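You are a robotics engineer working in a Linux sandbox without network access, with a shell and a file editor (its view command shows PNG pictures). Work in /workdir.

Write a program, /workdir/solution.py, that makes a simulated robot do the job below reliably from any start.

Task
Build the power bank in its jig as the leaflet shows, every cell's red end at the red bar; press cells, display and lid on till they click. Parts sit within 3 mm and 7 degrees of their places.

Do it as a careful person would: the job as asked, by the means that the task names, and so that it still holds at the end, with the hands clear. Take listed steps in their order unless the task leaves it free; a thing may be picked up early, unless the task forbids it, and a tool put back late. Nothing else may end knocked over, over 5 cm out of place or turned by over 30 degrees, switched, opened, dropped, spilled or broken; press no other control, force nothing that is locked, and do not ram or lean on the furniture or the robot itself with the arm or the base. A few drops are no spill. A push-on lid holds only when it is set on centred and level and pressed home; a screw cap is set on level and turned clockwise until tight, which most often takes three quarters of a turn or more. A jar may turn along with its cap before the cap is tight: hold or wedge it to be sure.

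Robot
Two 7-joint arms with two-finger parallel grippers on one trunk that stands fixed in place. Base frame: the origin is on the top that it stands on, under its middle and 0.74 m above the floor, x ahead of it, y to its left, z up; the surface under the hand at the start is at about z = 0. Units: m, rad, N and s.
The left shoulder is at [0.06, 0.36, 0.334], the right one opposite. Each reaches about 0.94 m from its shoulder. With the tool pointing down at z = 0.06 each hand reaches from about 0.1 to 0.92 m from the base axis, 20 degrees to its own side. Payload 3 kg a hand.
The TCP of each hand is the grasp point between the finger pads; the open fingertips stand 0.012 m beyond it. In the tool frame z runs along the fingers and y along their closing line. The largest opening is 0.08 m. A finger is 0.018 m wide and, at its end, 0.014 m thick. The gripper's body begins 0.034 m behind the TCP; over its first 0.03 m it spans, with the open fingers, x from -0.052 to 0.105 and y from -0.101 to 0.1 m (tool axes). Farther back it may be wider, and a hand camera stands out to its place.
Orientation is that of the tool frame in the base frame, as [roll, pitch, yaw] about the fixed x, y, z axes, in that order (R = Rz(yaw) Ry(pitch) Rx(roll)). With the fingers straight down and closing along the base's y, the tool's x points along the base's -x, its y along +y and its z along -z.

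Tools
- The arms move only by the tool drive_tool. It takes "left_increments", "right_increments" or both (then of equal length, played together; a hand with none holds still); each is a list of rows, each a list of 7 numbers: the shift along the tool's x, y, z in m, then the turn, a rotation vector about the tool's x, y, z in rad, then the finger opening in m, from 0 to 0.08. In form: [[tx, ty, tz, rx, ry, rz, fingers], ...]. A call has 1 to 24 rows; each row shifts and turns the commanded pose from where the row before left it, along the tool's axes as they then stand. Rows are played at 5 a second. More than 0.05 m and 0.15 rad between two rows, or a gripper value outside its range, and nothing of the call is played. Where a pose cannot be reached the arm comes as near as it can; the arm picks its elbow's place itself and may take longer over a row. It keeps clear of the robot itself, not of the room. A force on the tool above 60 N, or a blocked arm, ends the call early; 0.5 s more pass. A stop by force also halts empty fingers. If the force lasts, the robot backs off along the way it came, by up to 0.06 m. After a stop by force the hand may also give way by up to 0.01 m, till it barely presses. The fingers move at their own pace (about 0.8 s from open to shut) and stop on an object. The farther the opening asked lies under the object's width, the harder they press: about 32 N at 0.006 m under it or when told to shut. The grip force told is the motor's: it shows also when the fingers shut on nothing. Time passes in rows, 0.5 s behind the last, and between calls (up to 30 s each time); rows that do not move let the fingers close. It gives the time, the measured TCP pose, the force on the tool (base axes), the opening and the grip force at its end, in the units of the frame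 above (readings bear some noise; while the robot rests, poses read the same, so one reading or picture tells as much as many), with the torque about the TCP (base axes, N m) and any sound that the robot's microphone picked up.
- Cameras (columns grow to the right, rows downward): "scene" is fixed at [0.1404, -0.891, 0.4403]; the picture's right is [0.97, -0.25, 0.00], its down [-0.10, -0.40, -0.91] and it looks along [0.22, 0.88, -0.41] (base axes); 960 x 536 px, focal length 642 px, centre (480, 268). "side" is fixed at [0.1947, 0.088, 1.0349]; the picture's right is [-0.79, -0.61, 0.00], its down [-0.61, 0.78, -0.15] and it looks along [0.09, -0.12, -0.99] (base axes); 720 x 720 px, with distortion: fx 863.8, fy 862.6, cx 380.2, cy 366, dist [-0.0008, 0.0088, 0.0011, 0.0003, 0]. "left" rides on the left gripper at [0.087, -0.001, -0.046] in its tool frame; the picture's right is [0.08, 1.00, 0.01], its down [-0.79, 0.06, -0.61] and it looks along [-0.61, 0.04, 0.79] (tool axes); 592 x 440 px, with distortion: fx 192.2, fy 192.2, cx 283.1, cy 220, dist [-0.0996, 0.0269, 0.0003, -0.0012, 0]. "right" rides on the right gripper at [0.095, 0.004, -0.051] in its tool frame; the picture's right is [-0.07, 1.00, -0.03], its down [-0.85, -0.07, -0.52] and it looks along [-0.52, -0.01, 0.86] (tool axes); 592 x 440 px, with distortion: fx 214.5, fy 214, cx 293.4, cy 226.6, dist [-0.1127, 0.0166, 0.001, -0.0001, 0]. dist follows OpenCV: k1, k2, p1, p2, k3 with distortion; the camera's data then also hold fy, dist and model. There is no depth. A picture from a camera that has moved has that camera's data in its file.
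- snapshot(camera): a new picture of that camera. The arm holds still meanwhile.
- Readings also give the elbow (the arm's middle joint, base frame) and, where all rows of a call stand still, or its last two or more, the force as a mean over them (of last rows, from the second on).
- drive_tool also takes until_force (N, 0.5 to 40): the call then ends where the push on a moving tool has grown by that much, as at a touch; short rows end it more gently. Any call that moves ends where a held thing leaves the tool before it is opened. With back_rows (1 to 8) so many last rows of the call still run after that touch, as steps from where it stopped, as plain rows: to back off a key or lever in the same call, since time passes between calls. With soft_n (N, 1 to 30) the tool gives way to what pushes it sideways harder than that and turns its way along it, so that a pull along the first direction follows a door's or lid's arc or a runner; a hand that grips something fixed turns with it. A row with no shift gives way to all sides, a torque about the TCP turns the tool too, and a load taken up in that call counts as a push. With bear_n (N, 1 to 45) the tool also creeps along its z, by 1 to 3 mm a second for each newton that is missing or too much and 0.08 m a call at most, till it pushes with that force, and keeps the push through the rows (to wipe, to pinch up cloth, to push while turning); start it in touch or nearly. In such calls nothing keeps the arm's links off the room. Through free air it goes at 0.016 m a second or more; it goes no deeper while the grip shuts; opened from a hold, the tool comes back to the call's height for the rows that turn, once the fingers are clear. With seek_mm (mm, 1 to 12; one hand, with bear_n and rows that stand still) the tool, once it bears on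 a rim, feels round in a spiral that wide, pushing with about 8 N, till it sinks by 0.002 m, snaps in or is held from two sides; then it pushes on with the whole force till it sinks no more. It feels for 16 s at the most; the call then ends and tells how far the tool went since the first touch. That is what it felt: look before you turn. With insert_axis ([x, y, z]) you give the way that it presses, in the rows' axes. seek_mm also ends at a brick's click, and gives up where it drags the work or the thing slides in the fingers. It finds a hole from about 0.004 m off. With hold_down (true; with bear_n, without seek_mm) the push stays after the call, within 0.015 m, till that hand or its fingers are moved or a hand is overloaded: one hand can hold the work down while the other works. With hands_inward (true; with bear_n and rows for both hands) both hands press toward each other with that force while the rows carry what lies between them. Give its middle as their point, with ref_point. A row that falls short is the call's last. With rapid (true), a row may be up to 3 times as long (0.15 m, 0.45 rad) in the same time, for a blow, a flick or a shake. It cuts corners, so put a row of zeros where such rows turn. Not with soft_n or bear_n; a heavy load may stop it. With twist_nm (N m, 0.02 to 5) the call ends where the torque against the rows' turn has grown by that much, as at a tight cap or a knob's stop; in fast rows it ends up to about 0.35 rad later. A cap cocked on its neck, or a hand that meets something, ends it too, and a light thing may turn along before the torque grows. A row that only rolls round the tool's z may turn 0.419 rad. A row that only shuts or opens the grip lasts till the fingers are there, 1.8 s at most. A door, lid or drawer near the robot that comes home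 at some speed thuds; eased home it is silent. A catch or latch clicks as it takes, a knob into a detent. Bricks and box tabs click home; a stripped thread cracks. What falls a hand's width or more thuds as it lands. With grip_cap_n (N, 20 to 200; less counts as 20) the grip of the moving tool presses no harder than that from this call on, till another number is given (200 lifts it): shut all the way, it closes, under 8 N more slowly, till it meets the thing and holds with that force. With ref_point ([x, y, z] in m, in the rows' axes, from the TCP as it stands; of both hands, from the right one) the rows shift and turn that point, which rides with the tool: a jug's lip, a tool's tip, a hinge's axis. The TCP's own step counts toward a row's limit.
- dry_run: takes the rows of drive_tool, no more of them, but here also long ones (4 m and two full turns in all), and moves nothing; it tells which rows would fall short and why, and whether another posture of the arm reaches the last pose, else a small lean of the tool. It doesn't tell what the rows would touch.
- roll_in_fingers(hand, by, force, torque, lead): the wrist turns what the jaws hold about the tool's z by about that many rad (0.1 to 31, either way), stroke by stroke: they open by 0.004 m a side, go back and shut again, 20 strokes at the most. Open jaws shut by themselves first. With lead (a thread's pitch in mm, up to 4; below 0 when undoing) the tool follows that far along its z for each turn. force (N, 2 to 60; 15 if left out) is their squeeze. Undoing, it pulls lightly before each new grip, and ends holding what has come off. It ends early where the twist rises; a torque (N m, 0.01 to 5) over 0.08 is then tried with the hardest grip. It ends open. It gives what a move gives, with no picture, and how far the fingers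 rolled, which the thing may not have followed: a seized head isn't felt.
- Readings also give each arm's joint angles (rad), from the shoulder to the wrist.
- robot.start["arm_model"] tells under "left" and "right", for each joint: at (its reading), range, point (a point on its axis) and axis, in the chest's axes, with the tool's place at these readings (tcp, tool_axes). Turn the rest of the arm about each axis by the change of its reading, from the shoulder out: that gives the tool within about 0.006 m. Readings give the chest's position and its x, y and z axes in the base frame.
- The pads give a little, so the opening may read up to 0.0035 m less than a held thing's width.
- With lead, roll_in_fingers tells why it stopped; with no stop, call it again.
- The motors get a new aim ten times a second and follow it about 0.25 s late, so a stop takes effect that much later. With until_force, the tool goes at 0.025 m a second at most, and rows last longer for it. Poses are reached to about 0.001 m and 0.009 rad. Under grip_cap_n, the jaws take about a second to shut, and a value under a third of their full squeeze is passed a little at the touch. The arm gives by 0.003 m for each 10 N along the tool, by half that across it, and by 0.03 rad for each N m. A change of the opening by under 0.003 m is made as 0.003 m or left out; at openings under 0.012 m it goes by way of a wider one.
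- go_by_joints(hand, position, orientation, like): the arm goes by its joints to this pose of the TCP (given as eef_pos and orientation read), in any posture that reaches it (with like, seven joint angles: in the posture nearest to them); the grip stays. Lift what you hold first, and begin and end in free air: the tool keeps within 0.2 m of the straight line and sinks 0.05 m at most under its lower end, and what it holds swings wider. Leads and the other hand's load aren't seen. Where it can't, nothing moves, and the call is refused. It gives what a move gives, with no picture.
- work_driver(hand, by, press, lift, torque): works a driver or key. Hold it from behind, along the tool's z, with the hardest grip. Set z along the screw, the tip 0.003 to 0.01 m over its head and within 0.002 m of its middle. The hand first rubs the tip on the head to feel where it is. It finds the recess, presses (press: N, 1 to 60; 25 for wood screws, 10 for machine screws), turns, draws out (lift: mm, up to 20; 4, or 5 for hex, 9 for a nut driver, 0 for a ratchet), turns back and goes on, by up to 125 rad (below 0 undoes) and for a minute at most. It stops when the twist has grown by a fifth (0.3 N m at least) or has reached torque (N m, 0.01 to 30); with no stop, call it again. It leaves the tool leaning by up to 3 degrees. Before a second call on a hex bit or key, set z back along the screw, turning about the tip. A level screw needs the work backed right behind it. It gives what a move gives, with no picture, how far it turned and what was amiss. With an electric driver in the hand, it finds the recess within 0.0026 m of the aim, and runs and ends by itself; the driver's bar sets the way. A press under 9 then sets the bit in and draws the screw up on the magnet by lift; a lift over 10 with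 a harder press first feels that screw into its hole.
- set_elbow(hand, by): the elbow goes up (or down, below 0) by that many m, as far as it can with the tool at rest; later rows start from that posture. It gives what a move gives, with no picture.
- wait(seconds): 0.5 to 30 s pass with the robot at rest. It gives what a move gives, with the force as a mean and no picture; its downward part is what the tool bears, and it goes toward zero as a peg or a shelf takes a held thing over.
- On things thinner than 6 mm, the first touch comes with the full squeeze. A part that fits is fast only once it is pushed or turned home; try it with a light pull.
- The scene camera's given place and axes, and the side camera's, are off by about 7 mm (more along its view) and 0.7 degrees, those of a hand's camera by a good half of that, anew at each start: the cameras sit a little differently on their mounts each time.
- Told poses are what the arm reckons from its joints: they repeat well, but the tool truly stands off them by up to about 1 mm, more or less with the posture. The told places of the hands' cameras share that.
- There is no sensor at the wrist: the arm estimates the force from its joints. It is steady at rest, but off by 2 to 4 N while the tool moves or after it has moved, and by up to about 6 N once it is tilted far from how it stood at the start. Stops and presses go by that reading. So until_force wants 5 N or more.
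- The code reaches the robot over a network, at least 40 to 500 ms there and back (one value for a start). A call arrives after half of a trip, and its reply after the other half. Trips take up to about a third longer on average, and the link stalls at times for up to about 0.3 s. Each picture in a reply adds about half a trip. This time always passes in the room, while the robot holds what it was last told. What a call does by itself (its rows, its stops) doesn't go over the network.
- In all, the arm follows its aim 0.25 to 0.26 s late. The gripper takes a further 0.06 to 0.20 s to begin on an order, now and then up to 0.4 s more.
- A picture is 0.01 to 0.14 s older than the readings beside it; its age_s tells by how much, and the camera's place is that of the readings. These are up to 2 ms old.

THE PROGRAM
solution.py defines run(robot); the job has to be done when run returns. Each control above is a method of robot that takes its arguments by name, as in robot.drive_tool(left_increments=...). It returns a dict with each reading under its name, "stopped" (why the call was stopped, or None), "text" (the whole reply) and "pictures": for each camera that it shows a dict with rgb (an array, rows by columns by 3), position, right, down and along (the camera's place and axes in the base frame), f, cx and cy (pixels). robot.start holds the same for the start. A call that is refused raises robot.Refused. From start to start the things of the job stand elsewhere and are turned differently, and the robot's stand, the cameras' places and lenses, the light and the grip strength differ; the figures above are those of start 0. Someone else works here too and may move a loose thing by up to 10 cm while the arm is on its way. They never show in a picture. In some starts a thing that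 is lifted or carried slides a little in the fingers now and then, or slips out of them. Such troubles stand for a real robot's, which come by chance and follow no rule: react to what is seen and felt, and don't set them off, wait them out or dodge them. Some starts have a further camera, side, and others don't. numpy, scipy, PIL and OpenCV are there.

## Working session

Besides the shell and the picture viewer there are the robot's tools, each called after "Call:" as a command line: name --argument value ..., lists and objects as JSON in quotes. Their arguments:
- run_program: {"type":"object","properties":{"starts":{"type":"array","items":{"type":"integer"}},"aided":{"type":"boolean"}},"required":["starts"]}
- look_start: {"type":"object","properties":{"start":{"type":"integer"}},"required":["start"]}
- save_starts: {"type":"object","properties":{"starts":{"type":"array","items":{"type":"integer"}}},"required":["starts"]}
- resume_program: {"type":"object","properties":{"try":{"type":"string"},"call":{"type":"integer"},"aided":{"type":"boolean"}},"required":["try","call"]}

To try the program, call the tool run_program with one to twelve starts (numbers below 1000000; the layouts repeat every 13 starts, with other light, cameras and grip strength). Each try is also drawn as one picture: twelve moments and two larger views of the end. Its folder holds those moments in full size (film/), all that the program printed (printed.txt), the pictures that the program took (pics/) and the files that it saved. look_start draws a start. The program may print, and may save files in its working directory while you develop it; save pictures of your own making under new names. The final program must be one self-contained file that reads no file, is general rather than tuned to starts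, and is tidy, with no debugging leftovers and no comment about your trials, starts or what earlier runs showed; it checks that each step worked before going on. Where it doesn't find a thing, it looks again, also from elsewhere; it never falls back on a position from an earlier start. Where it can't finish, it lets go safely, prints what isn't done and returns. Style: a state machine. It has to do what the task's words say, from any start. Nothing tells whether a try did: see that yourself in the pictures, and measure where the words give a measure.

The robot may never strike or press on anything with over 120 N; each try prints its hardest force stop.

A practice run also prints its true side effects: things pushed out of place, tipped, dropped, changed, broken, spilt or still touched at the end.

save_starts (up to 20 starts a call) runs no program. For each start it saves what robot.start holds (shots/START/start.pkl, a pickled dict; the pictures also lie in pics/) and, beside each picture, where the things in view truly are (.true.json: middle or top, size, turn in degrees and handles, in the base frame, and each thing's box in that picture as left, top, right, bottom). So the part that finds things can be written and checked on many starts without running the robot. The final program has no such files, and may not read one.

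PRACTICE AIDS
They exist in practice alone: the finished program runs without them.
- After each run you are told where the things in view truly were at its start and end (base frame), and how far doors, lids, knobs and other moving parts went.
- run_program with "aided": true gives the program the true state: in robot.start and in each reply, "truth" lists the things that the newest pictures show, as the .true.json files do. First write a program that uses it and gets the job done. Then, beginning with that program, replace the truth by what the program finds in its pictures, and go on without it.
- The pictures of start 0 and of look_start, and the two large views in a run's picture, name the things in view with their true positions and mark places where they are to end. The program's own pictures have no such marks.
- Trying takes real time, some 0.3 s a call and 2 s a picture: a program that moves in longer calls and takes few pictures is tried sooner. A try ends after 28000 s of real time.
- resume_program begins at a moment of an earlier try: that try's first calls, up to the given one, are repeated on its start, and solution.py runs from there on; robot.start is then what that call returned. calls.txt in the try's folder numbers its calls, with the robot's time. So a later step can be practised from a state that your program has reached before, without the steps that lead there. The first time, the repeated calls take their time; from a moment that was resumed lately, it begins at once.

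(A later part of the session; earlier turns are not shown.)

View /workdir/v/a.png

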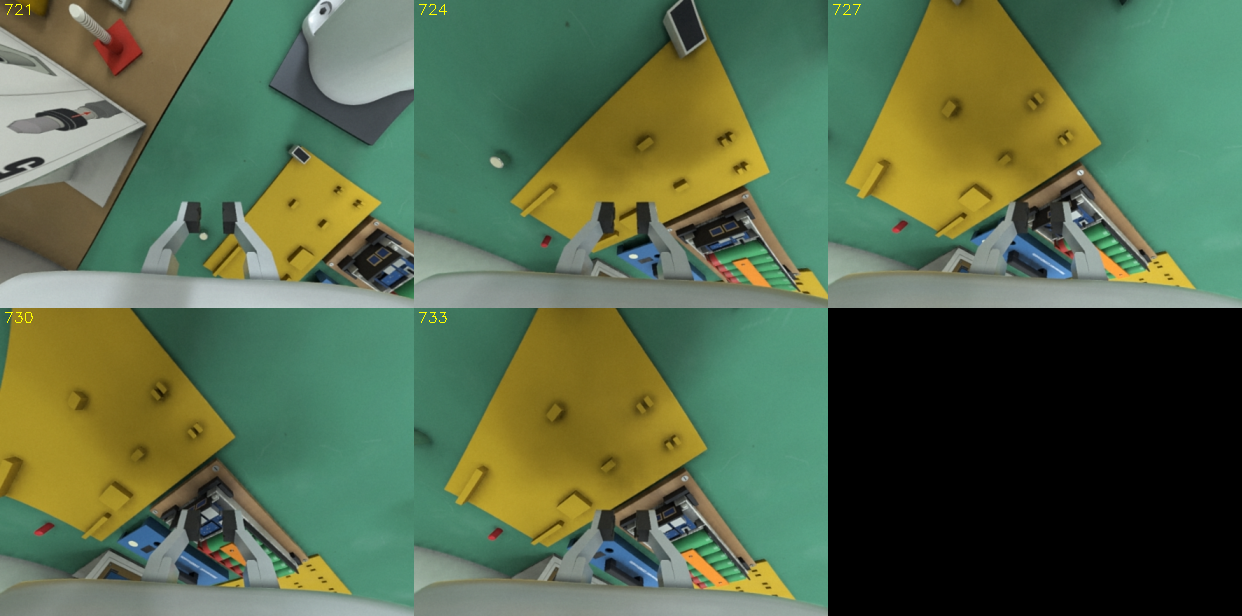

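```bash
cd /workdir && wc src/*.py && cat mk.sh
```

```text
    74    246   1799 src/a_head.py
   396   2502  17789 src/b_shapes.py
   435   2834  22810 src/c_vision.py
   273   1935  15040 src/d_find.py
   170    880   8043 src/e_arm.py
   333   2727  20119 src/f_bench.py
   596   3373  30391 src/g_job.py
  2277  14497 115991 total
#!/bin/bash
# ./mk.sh [until] [resume state file]   -> dev solution;   ./mk.sh final -> clean solution
cd /workdir
if [ "$1" = final ]; then cat src/*.py > solution.py; else cat src/*.py dev/hook.py > solution.py; echo "UNTIL=${1:-99}; RESUME='$2'" >> solution.py; [ -n "$3" ] && cat $3 >> solution.py; fi
python -c "exec(open('solution.py').read())" && wc -l solution.py
```

```bash
cd /workdir && cat src/g_job.py | head -420
```

```text
# ------------------------------------------------------------------------------------------- the job

# Places of the camera for the left hand (x, y, yaw, pitch); those of the right hand mirror them.
OVERVIEW = [(370, 370, 0, 0.45), (370, 210, 0, 0.45), (370, 50, 0, 0.45), (220, 20, -0.9, 0.45),
            (200, 130, -0.6, 0.55), (300, 250, 0, 0.58), (300, 380, 0, 0.58)]
ORBIT = [(0.5, 0), (0.5, 0.5), (-0.5, 0.5), (-0.5, 0), (-1.5, 0), (-1.5, 0.5), (-2.5, 0.3), (-2.5, 0)]
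CLOSE_UP = [(0, -50), (0, 50), (1, 40), (1, -30), (2, -50), (2, 50)]    # quarter turns, place along the jig
OVERVIEW_HEIGHT = 260
HEIGHTS = (70, 140, 230, 330)   # at which a hand may cross the bench
NEAR = np.array([0.1, 0.1, 0.1, 3])     # poses whose columns differ by less count as one
# Where a part is tried in its seat, one place after another.
PECKS = [(0, 0), (0, -0.7), (0, 0.7), (0.7, 0), (-0.7, 0), (0.7, -0.7), (-0.7, 0.7), (0.7, 0.7), (-0.7, -0.7),
         (0, -1.6), (0, 1.6), (1.6, 0), (-1.6, 0)]
STAND_OFF = 100     # from where a hand comes straight at a part that the other one holds
FIRMEST = 46    # N
PATIENCE = 22   # fresh starts and setbacks that one step may take


def squared(hold, grip, scale):
    """A part's pose in tool axes once the pads have turned it square and pushed it to the middle."""
    across = hold[:3, :3] @ grip.across
    pivot = carry(hold, scale * np.array(grip.at) + 3 * grip.side)
    return pose(pivot * (1, 0, 1), turn_between(across, np.sign(across[1]) * Y)) @ pose(-pivot) @ hold


def nearest_same(kind, target, to):
    """Of the poses that leave a part as it is at the target, the one that is turned least from another."""
    if kind in ("cell", "button", "reflector"):
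        axis = 1 if kind == "cell" else 2
        return nudged(to, np.r_[target[:3, 3] - to[:3, 3], turn_between(to[:3, axis], target[:3, axis])])
    return min((target @ same for same in SAME.get(kind, SPINS[:1])), key=lambda T: np.linalg.norm(difference(T, to)[3:]))


class Job:
    """The state machine: each state is a method that returns the next one."""

    def __init__(self, robot):
        self.robot = robot
        self.arms = [Arm(robot, name) for name in ("right", "left")]
        self.bench = Bench(self.arms)
        self.steps = list(STEPS)
        self.part = self.move = self.hold = self.aside = self.lost = None
        self.effort = self.pecks = self.presses = self.mishaps = 0
        self.felt_home = self.looked_under = False
        self.tried = []

    def run(self):
        state = self.start
        while state:
            try:
                state = state()
            except (Setback, self.robot.Refused) as trouble:
                print(f"Setback: {trouble}")
                self.effort += 1
                last = state in (self.give_up, self.finish)
                state = None if last else self.recover if self.effort < PATIENCE else self.give_up

    # Getting about

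    def arc(self, start, goal, height, outward):
        """Stops from one pose to another at some height: straight up and across, or out along the fingers and round."""
        legs = []
        for end in (start, goal):
            away = -end[:3, 2] if outward else Z
            free = pose(away / away[2] * max(0, self.bench.level + HEIGHTS[0] - end[2, 3])) @ end
            ahead = np.clip(440 - backed(free, WRIST_BACK)[0, 3], 0, outward)
            legs.append([end, free, pose((ahead, 0, max(0, self.bench.level + height - free[2, 3]))) @ free])
        return legs[0][1:] + legs[1][::-1]

    def room_for(self, arm):
        """A function that tells how clear of everything the hand and what it holds are at a pose."""
        points = hand_points(arm.opening)
        held = self.part if self.hold is not None and arm is self.arm else None
        if held:
            points = np.r_[points, carry(self.hold, skin(held.scale * held.shape.solids, 8))]
        hands = [hand_at(other.aim, other.gap) for other in self.arms if other is not arm]
        return lambda tool: self.bench.clearance(carry(tool, points), held, hands)

    def way(self, arm, goal, then=None):
        """Stops that take the hand to a pose, clear of everything; None if there are none."""
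        room = self.room_for(arm)
        for outward in (0, 170, 70):
            for height in HEIGHTS:
                stops = self.arc(arm.aim, goal, height, outward)
                needed = min(8, room(stops[0]) - 1)
                if all(room(tool) > needed for tool in arm.between(stops[0], stops[1:-1], 30, 0.25)):
                    if arm.reaches(*stops, *([] if then is None else self.arc(goal, then, HEIGHTS[0], outward))):
                        return stops
                    break
        return None

    def go(self, goal, arm=None, **options):
        arm = arm or self.arm
        if not (stops := self.way(arm, goal)):
            self.unwind(arm)
        if not (stops := stops or self.way(arm, goal)):
            raise Setback(f"the {arm.name} hand has no clear way")
        arm.drive(*stops[:-1], *arm.between(stops[-2], [goal], 8)[-5:], stride=45 if self.hold is None else 30, **options)
        if np.linalg.norm(difference(arm.pose, goal) * (1, 1, 1, 100, 100, 100)) > 5:
            arm.aim = arm.pose
            arm.drive(goal, **options)

    def park(self, arm):
        place = tool_pose((370, 460 * arm.side, 380), -arm.side * np.pi / 2)
        if np.linalg.norm(difference(arm.aim, place)) > 5:
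            self.go(place, arm)

    def unwind(self, arm):
        """Brings an arm back to its plain posture, by its joints, once the hand has risen clear."""
        room = self.room_for(arm)
        for _ in range(10):
            if all(room(arm.tool_at(joints)) > 8 for joints in arm.back_to_plain(0.05)):
                return arm.take_postures(arm.back_to_plain(0.2)[1:])
            arm.feel(pose(25 * unit((330, 200 * arm.side, 450) - arm.aim[:3, 3])) @ arm.aim, until_force=2 * TOUCH)
        raise Setback(f"the {arm.name} arm is cramped")

    def use(self, arm):
        self.park(self.arms[arm is self.arms[0]])
        self.arm = arm
        if arm.twisted:
            self.unwind(arm)

    def look_from(self, eye, yaw, pitch=0.4):
        """A picture from a place, or from as near to it as the hand gets."""
        arm = self.arm
        inward = unit((300 * X - eye) * (1, 1, 0))
        for higher, aside, turn in itertools.product((0, 50, 120), (0, 40, 80, 140), (0, 0.8, -0.8, 1.6, -1.6)):
            tool = arm.eye_at(eye + higher * Z + aside * inward, yaw + turn, pitch)
            if arm.strain(tool) < 1 and arm.span(tool) > 215 and self.bench.clearance(carry(tool, hand_points(WIDEST))) > 8:
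                if stops := self.way(arm, tool):
                    arm.drive(*stops, rest=1)
                    return arm.look()
        raise Setback("no place to look from")

    def look_round(self, place, yaw):
        """Pictures of a place from both sides."""
        side = carry(pose(turn=yaw * Z), 70 * Y)
        eyes = [np.r_[place[:2], self.bench.level + 145] + way * side for way in (1, -1)]
        return [self.look_from(eye, yaw) for eye in sorted(eyes, key=lambda eye: np.linalg.norm(eye - self.arm.aim[:3, 3]))]

    def look_over(self, place, radius, height, pitch):
        """Pictures of a place from four sides, by the nearer hand."""
        self.use(max(self.arms, key=lambda arm: arm.side * place[1] + 100 * (arm is self.arm)))
        return [self.look_from(place + (*aside, height), self.arm.easy_yaw(place), pitch) for aside in circle(radius)[::3]]

    # What the states share

    @property
    def step(self):
        return self.steps[0]

    @property
    def base(self):
        return next(thing for thing in self.bench.parts if thing.kind == self.step.base)

    @property
    def seat(self):
        if self.aside is not None:
            return self.aside
        return self.base.pose @ pose(self.bench.scale * np.array(self.step.at))

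    @property
    def seated_tool(self):
        """The tool's pose when the part that it holds is in its seat."""
        return nearest_same(self.part.kind, self.seat, self.move.place @ self.hold) @ inverse(self.hold)

    @property
    def yaw(self):
        return self.arm.coordinates(self.arm.aim)[6]

    def overview(self, arm):
        """Pictures of the arm's half of the bench, from other places at each new attempt."""
        self.use(arm)
        shift = np.r_[circle(30)[5 * self.effort % 12], -40] if self.bench.jig else 0
        return [self.look_from(np.array([x, y * arm.side, OVERVIEW_HEIGHT]) + shift, yaw * arm.side, pitch)
                for x, y, yaw, pitch in OVERVIEW]

    def refit_assembly(self, views):
        """The shell has some play in the jig and takes the other parts along; the board has some of its own."""
        for thing in self.bench.built:
            if thing.kind in ("shell", "board"):
                before = thing.pose
                fit(thing, views, stiffness((0.3, 0.3, 0.01), (1e-4, 1e-4, 0.005)), others=self.bench.parts, reaches=(2, 1.5, 1.5))
                for other in self.bench.built[1:] if thing.kind == "shell" else ():
                    other.pose = thing.pose @ inverse(before) @ other.pose

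    def sight(self, part, views, span):
        """Fits a resting part to fresh pictures. Tells whether they, and the newest above all, bear it out."""
        others, expected, rated = self.bench.parts, part.pose, []
        for reach, count in ((span, 5), (3.5 * span, 10)):
            part.pose = expected
            slide(part, views, lattice((reach, count), (reach, count), (span / 2, 1), (0, 0), (0, 0), (span / 80, 1)), others)
            if span > 1:
                fit(part, views, stiffness((3, 3, 3), (0.1, 0.1, 0.1)), others=others, reaches=(3, 2))
                slide_lengthwise(part, views, others)
            fit(part, views, stiffness((3, 3, 3), (0.1, 0.1, 0.1)), others=others, reaches=(3, 2, 1.5))
            part.pose = levelled(part)
            fit(part, views, stiffness((3, 3, 3), (1e-4, 1e-4, 0.1)), others=others, reaches=(1.5, 1.5))
            rated.append((min(agreement(part, views, others)[0], 2 * agreement(part, views[-1:], others)[0]), part.pose))
            if rated[0][0] > 0.65:
                break
        share, part.pose = rated[-1] if rated[-1][0] > rated[0][0] + 0.1 else rated[0]
        part.pose = self.bench.rested(part)
        return share > 0.4

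    def trace(self, lost, views, within):
        """Adds a lost part to the loose ones, if the pictures show it and a close look bears that out."""
        bench = self.bench
        for _ in range(3):
            found = bench.missing(lost.kind) and bench.find_stray(lost, views, within)
            if not found:
                return
            if sure := bench.find_stray(found, self.look_over(found.middle, 55, 105, 0.1), 25):
                return bench.loose.append(sure)
            bench.doubted += [found, found]

    def off_seat(self, part):
        """How far a part's corners are from their places, sideways and upward."""
        off = part.corners() - part.at(nearest_same(part.kind, self.seat, part.pose)).corners()
        return np.linalg.norm(off[:, :2], axis=1).max(), off[:, 2].max()

    def in_seat(self, part):
        sideways, upward = self.off_seat(part)
        return sideways < 2.5 and upward < (9 if part.kind == "cell" else 3.5 if part.kind in PRESSES else 2.2)

    def moves(self, part):
        if part.fallen:
            return rescues(self.bench, self.arms, part, self.seat)
        return moves(self.bench, self.arms, part, self.seat, LEANS if self.aside is None else ROUGH_LEANS)

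    def choose_move(self):
        """Picks the best way to take the part to its seat that hasn't just gone wrong. Tells whether there is one."""
        for move in self.moves(self.part):
            if not any(move.arm is old.arm and np.allclose(move.pick / NEAR, old.pick / NEAR, atol=1) for old in self.tried):
                self.use(move.arm)
                if self.way(move.arm, move.pick, then=move.place):
                    self.move = move
                    self.tried.append(move)
                    return True
        return False

    def measure_hold(self):
        """Looks at the part in the fingers. A small one counts as slid only once it has touched too soon."""
        if not self.holding():
            raise Setback(f"the {self.part.kind} isn't in the fingers")
        view = self.arm.look()
        steady, slid = (self.part.at(view.tool @ self.hold) for _ in range(2))
        axes, lever = view.tool[:3, :3], slid.pose[:3, 3] - carry(view.tool, (TIP - 3) * Z)
        fit(steady, [view], stiffness((0.4, 0.3, 0.01), (1e-4, 1e-4, 0.01), axes), reaches=(1.5, 1.5))
        slide(slid, [view], np.array([np.r_[np.cross(turn * axes[:, 1], lever) - (down + 2) * Z, turn * axes[:, 1]]
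                                      for down, turn in lattice((6, 12), (min(0.2, 10 / slid.radius), 8))]))
        fit(slid, [view], stiffness((0.4, 0.3, 1), (1e-4, 0.03, 0.01), axes), reaches=(2, 1.5, 1.5))
        plain = agreement(slid, [view])[0] > max(agreement(steady, [view])[0] + 0.2, 0.45)
        self.part.pose = (slid if plain and (self.pecks or slid.radius > 90) else steady).pose
        self.hold = inverse(view.tool) @ self.part.pose

    def holding(self):
        return self.hold is not None and self.arm.grips(self.width)

    @property
    def width(self):
        return self.part.scale * self.move.grip.width

    @property
    def bite(self):
        """How far the part reaches in between the fingers."""
        grip, shape = self.move.grip, self.part.shape
        return self.part.scale * max((corner - grip.at) @ grip.side for corner in (shape.low, shape.high))

    def let_go(self):
        arm = self.arm
        self.part.pose, self.hold = arm.pose @ self.hold, None
        arm.drive(opening=max(self.width, arm.gap) + 2 * LET_GO, rest=2)
        arm.drive(raised(arm.aim, 6), raised(arm.aim, 22), stride=6)

    @property
    def clicked(self):
        return any(arm.clicked for arm in self.arms)

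    def bear_down(self):
        """Pushes ever harder, without drifting sideways, till a step after the click or up to the firmest push."""
        arm, start = self.arm, self.arm.pose
        give = Z + unit((start[:3, 3] - arm.shoulder) * (1, 1, 0)) / 4     # the way in which the arm yields
        for _ in range(20):
            clicked, step = self.clicked, np.clip((FIRMEST - arm.force[2]) / 6, 1.2, 2.5)
            stopped = arm.feel(pose(difference(start, arm.pose)[:3] * (0.5, 0.5, 0) - step * give) @ arm.aim, stride=1.3)
            skids = np.linalg.norm(difference(start, arm.pose)[:2]) > 3
            if stopped or skids or arm.force[2] > (10 if clicked else FIRMEST):
                return

    def take_over(self, move, hand):
        """Closes the fingers on the part that another hand holds out. Returns the part's pose in their axes."""
        arm, part = move.arm, Thing(self.part.kind, self.part.pose, self.part.scale)
        planned, views = part.pose, []
        self.go(backed(move.pick, STAND_OFF), arm, opening=opening_for(move.grip, part.scale), rest=2)
        for back in (45, 12, 8):
            views.append(arm.look())
            fit(part, views, stiffness((1.2, 1.2, 1.2), (0.015, 0.015, 0.015)), planned, [hand], (3, 2, 1.5))
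            pick = nudged(move.pick, difference(part.pose @ inverse(planned) @ move.pick, move.pick) * (1, 1, 1, 0, 0, 0))
            arm.drive(backed(pick, back), stride=12, rest=2)
        arm.feel(pick, stride=2, until_force=TOUCH + 2)
        arm.drive(opening=0, rest=2)
        if not arm.grips(part.scale * move.grip.width):
            raise Setback(f"the other hand didn't close on the {part.kind}")
        return squared(nearest_same(part.kind, inverse(arm.look().tool) @ part.pose, move.hold), move.grip, part.scale)

    def choose_aside(self):
        """Picks a free place for the part in hand; a fallen one goes back where it lay. Tells whether there is one."""
        if self.part.fallen:
            self.move = self.move._replace(place=self.move.pick)
        places = [self.move.pick @ self.hold] if self.part.fallen else self.bench.free_places(self.part)
        for self.aside in itertools.islice(places, 8):
            if self.way(self.arm, raised(self.seated_tool, 20)):
                return True
        self.aside = None
        return False

    def lose(self, why="isn't where it was"):
        """Strikes off the part in hand, so that it is looked for afresh."""
        self.bench.loose = [thing for thing in self.bench.loose if thing is not self.part]
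        self.lost = self.part
        return Setback(f"the {self.part.kind} {why}")

    # The states

    def start(self):
        for arm in self.arms:
            x, y, z = arm.aim[:3, 3]
            arm.drive(raised(arm.aim, max(0, 330 - z)), tool_pose((410, y, 340)), opening=WIDEST)
        return self.survey

    def survey(self):
        bench, views, rigs = self.bench, [], [arm.rig for arm in self.arms]
        for arm in self.arms:
            views += self.overview(arm)
            for yaw, pitch in ORBIT:
                arm.drive(arm.eye_at(310 * X, yaw * arm.side, pitch, 240), rest=1)
                views.append(arm.look())
            balance_colours(arm.rig, views)
        calibrate_by_landmarks(views, rigs)
        bench.plan = Plan(views, bench.level + 10)
        bench.find_fixtures(bench.plan)
        bench.loose = []
        bench.find_jig(bench.plan)
        if not bench.jig:
            raise Setback("the jig isn't in sight")
        calibrate_by_edges([bench.jig], views, rigs)
        bench.measure()
        bench.find_parts(bench.plan)
        for arm in self.arms[::-1]:
            self.use(arm)
            for quarters, along in CLOSE_UP:
                tool = tool_pose(bench.jig.place((along, 0, 62)), heading(bench.jig.pose[:3, 1]) - arm.side * quarters * np.pi / 2)
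                views.append(self.look_from(carry(tool, arm.rig.camera[:3, 3]), arm.coordinates(tool)[6], 0))
        calibrate_by_edges([thing for thing in bench.parts if thing.kind in ("jig", "shell", "lid", "board")], views, rigs)
        bench.measure()
        for thing in bench.parts:
            thing.pose = levelled(thing)
        return self.next_step

    def next_step(self):
        bench, self.aside, self.felt_home = self.bench, None, False
        self.effort += 1
        if not self.steps or self.effort > PATIENCE:
            return self.give_up if self.steps else self.finish
        wanted = [thing for thing in bench.loose if thing.kind == self.step.kind]
        if self.lost or not wanted:
            return self.search if self.lost else self.search_widely
        for self.part in filter(self.in_seat, wanted):
            if self.presses < 2:
                return self.check
        for self.part in bench.in_the_way(wanted[0].at(self.seat)):
            if self.part not in wanted:
                return self.make_room
            wanted = [self.part]
        for self.part in sorted(wanted, key=lambda thing: next((move.cost for move in self.moves(thing)), 99)):
            if self.choose_move():
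                return self.approach
        return self.make_room

    def make_room(self):
        """Lays a part that is in the way or hard to grip on a free place; failing that, a thing that crowds it."""
        bench, wanted, seat = self.bench, self.part, self.seat

        def suits(thing):
            tools = [(move.arm, thing.pose @ inverse(self.part.pose) @ move.pick) for move in picks]
            reached = any(arm.strain(tool) < 0.7 and bench.clearance(carry(tool, HAND_SKIN)) > 1 for arm, tool in tools)
            return reached and (thing.kind != self.step.kind or any(moves(bench, self.arms, thing, seat, LEANS[:3])))

        gaps = {thing: thing.distances(wanted.corners()).min() for thing in bench.loose
                if thing.kind in STABLE and not thing.fallen}
        for self.part in sorted(gaps, key=lambda thing: (thing is not wanted, gaps[thing])):
            picks = gaps[self.part] < 35 and list(itertools.islice(moves(bench, self.arms, self.part, None, ROUGH_LEANS), 10))
            for self.aside in itertools.islice(bench.free_places(self.part, suits), 6 if picks else 0):
                if self.choose_move():
                    return self.approach
        self.part, self.aside, self.tried, self.presses = wanted, None, [], 0
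        raise self.lose("lies where no hand gets at it")

    def search(self):
        """Looks for a lost part round the place where it was last seen."""
        bench, lost, self.lost = self.bench, self.lost, None
        views = self.look_over(np.r_[lost.middle[:2], bench.level], 75, 200, 0.4)
        bench.forget_moved(views)
        self.trace(lost, views, 190)
        bench.find_parts(Plan(views, bench.level + 10))
        return self.search_widely if bench.missing(self.step.kind) else self.next_step

    def search_widely(self):
        """Looks for a missing part all over the bench. One that hasn't been seen at all may lie under the lid."""
        bench, kind = self.bench, self.step.kind
        bench.plan = Plan([view for arm in self.arms for view in self.overview(arm)], bench.level + 10)
        bench.loose = [thing for thing in bench.loose if agreement(thing, bench.plan.views, bench.parts)[0] > 0.25]
        bench.find_parts(bench.plan)
        lid = next((thing for thing in bench.loose if thing.kind == "lid" and not self.looked_under), None)
        seen = self.part is not None and self.part.kind == kind
        if seen or not lid:
```

```bash
cd /workdir && cat src/g_job.py | tail -n +421
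```

```text
            self.trace(self.part if seen else Thing(kind, raised(self.seat, 50), bench.scale), bench.plan.views, np.inf)
        if any(thing.kind == kind for thing in bench.loose):
            return self.next_step
        if lid:
            self.part, self.lost, self.looked_under = lid, Thing(kind, lid.pose, bench.scale), True
            return self.make_room
        bench.doubted, self.looked_under = [], False
        raise Setback(f"no {kind} is in sight")

    def approach(self):
        arm, part, planned = self.arm, self.part, self.part.pose

        def confirmed_pick(span):
            expected = part.at(part.pose)
            if not self.sight(part, views, span):
                self.bench.doubted.append(expected)
                raise self.lose()
            return nearest_same(part.kind, part.pose, planned) @ inverse(planned) @ self.move.pick

        views = self.look_round(part.middle, arm.coordinates(self.move.pick)[6])
        back = self.bite + 4
        self.go(backed(confirmed_pick(4), back + 3), opening=opening_for(self.move.grip, part.scale), rest=2)
        views.append(arm.look())
        self.move = self.move._replace(pick=confirmed_pick(1))
        arm.home_in(backed(self.move.pick, back), [TIP * Z], 0.8)
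        return self.grasp

    def grasp(self):
        arm, part, move = self.arm, self.part, self.move
        arm.feel(backed(move.pick, min(0, self.bite - 2)), stride=min(3, self.bite + 0.5), until_force=TOUCH + 2)
        if np.linalg.norm(difference(arm.pose, move.pick)[:3]) > 2:
            raise self.lose("has something beside it that the fingers met")
        arm.drive(opening=0, rest=2)
        tool = arm.look().tool
        self.hold = squared(nearest_same(part.kind, inverse(tool) @ part.pose, move.hold), move.grip, part.scale)
        if not self.holding():
            raise Setback(f"the fingers didn't close on the {part.kind}")
        self.pecks = self.presses = self.mishaps = 0
        arm.drive(raised(arm.aim, 16), stride=4)
        return self.bring

    def bring(self):
        if self.part.fallen and self.aside is None:
            return self.hand_over
        self.go(raised(self.seated_tool, self.step.entry + 15 if self.aside is None else 20), rest=1)
        self.measure_hold()
        return self.insert if self.aside is None else self.lay_aside

    def hand_over(self):
        """A part that had fallen over is held out to the other hand, which takes it by its top."""
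        giver, part = self.arm, self.part
        taker = leaver = self.arms[giver is self.arms[0]]
        self.go(self.move.place, rest=2)
        self.measure_hold()
        try:
            for move in takeovers(self.bench, taker, part, self.seat, self.move._replace(place=giver.pose)):
                if (stops := self.way(taker, backed(move.pick, STAND_OFF))) and taker.reaches(*stops, move.pick):
                    self.hold = self.take_over(move, hand_at(giver.pose, giver.gap))
                    self.arm, self.move, part.shape, leaver = taker, move, SHAPES[part.kind], giver
                    return self.bring
            raise Setback(f"the other hand doesn't get at the {part.kind}")
        finally:
            leaver.feel(opening=leaver.gap + 3 * LET_GO, rest=2)
            leaver.feel(backed(leaver.aim, 10), backed(leaver.aim, STAND_OFF), stride=15)
            self.park(leaver)

    def lay_aside(self):
        self.arm.drive(raised(self.seated_tool, 6), stride=5)
        self.arm.feel(raised(self.seated_tool, -2), stride=1, until_force=TOUCH)
        self.let_go()
        return self.next_step

    def insert(self):
        """Lowers the part till it touches. If that is too soon, it is lifted and tried a little to one side."""
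        arm, part, step = self.arm, self.part, self.step
        tool = pose(self.seat[:3, :2] @ PECKS[self.pecks % len(PECKS)]) @ raised(self.seated_tool, self.move.drop)
        depth = max(step.entry * part.scale - self.move.drop, 0) + 1.5
        over = raised(tool, depth)
        arm.home_in(over, part.at(self.hold).corners(), 0.4)
        for force in (TOUCH, 2 * TOUCH):
            arm.feel(raised(arm.aim, tool[2, 3] - force / TOUCH - arm.aim[2, 3]), stride=1.5, rest=1, until_force=force)
            left = arm.pose[2, 3] - tool[2, 3]
            if left < step.slack or left < 0.55 * depth and (self.pecks > 8 or self.clicked):
                self.let_go()
                part.pose, self.felt_home = nearest_same(part.kind, self.seat, part.pose), left < 2.5
                return self.press if part.kind in PRESSES else self.check
            if left > 0.55 * depth:
                break
        arm.drive(raised(arm.aim, over[2, 3] - arm.aim[2, 3]), stride=3)
        self.pecks += 1
        if self.pecks % 5 == 0:
            raise Setback(f"the {part.kind} doesn't go in")
        return self.bring

    def press(self):
        """Presses the part till it clicks, if it rests no higher than one that is set on well."""
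        arm, part = self.arm, self.part
        self.presses += 1
        for at, gap in PRESSES[part.kind]:
            tool = min((tool_pose(carry(self.seat, part.scale * np.array(at)) + TIP * Z, heading(way * self.seat[:3, 0]))
                        for way in (1, -1)), key=lambda tool: abs(arm.coordinates(tool)[6] - self.yaw) + 9 * (arm.strain(tool) > 1))
            arm.drive(opening=gap, rest=1)
            self.go(raised(tool, 14))
            touched = arm.feel(raised(tool, -5), stride=2, until_force=TOUCH)
            if touched and self.in_seat(part.at(raised(self.seat, arm.pose[2, 3] - tool[2, 3] - 1))):
                self.bear_down()
            left = arm.pose[2, 3] - tool[2, 3]
            arm.drive(raised(tool, max(left, 9)), raised(tool, 25), stride=7)
            self.felt_home = -2.5 < left < 2.8 and (self.clicked or self.presses > 1 and left < 0.5)
            if self.felt_home and left < 1.3:
                break
        return self.check

    def check(self):
        """Sees whether the part sits in its place. One that was felt to go home needs less proof."""
        part, bench = self.part, self.bench
        self.use(self.arm)
        views = self.look_round((self.seat[:3, 3] + bench.jig.middle) / 2, self.yaw)
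        self.refit_assembly(views)
        part.pose = seat = nearest_same(part.kind, self.seat, part.pose)
        fit(part, views, stiffness((0.5, 0.5, 0.3), (0.01, 0.01, 0.01)), others=bench.parts, reaches=(2, 1.5, 1.5))
        sunk = part.kind in ("cell", "port plate")
        if agreement(part, views, bench.parts)[0] < (0.55 if not self.felt_home else 0.15 if sunk else SURE):
            part.pose = raised(seat, 3)
            if not self.sight(part, views, 6):
                raise self.lose()
        if not self.in_seat(part):
            raise self.lose("sits askew")
        if part.kind in PRESSES and not self.felt_home:
            return self.press if self.presses < 2 else self.next_step
        has_play = part.kind in ("shell", "board")
        part.pose = pose((*part.pose[:2, 3], seat[2, 3]), heading(part.pose[:3, 0]) * Z) if has_play else seat
        bench.loose.remove(part)
        bench.built.append(part)
        self.steps.pop(0)
        self.effort, self.presses, self.tried = 0, 0, []
        for arm in self.arms:
            arm.clicked = False
        return self.next_step

    def recover(self):
        """Gets clear after a setback and finds the state to go on from."""
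        arm = self.arm
        if self.hold is not None and not self.holding():
            self.let_go()
            if self.aside is None and self.off_seat(self.part)[0] < 8:
                return self.check
            self.lose()
        arm.feel(raised(arm.aim, 20), stride=5)
        if not self.way(arm, arm.tool_at(PLAIN_POSTURE)):
            self.unwind(arm)
        self.use(arm)
        if self.hold is None:
            return self.next_step if self.bench.loose or self.bench.built else self.survey
        if self.aside is None and self.pecks:
            self.refit_assembly(self.look_round(self.bench.jig.middle, self.yaw))
        self.mishaps += 1
        if self.mishaps % 3 == 0 and (self.part.kind in STABLE or self.part.fallen):
            self.choose_aside()
        return self.bring

    def give_up(self):
        print("Not done:", ", ".join(step.kind for step in self.steps))
        if self.holding():
            if self.choose_aside():
                self.go(raised(self.seated_tool, 20))
            self.arm.feel(raised(self.arm.aim, self.bench.level + TIP - self.arm.aim[2, 3]), stride=1.5, until_force=TOUCH)
            self.let_go()
        return self.finish

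    def finish(self):
        self.park(self.arm)


def run(robot):
    Job(robot).run()
```

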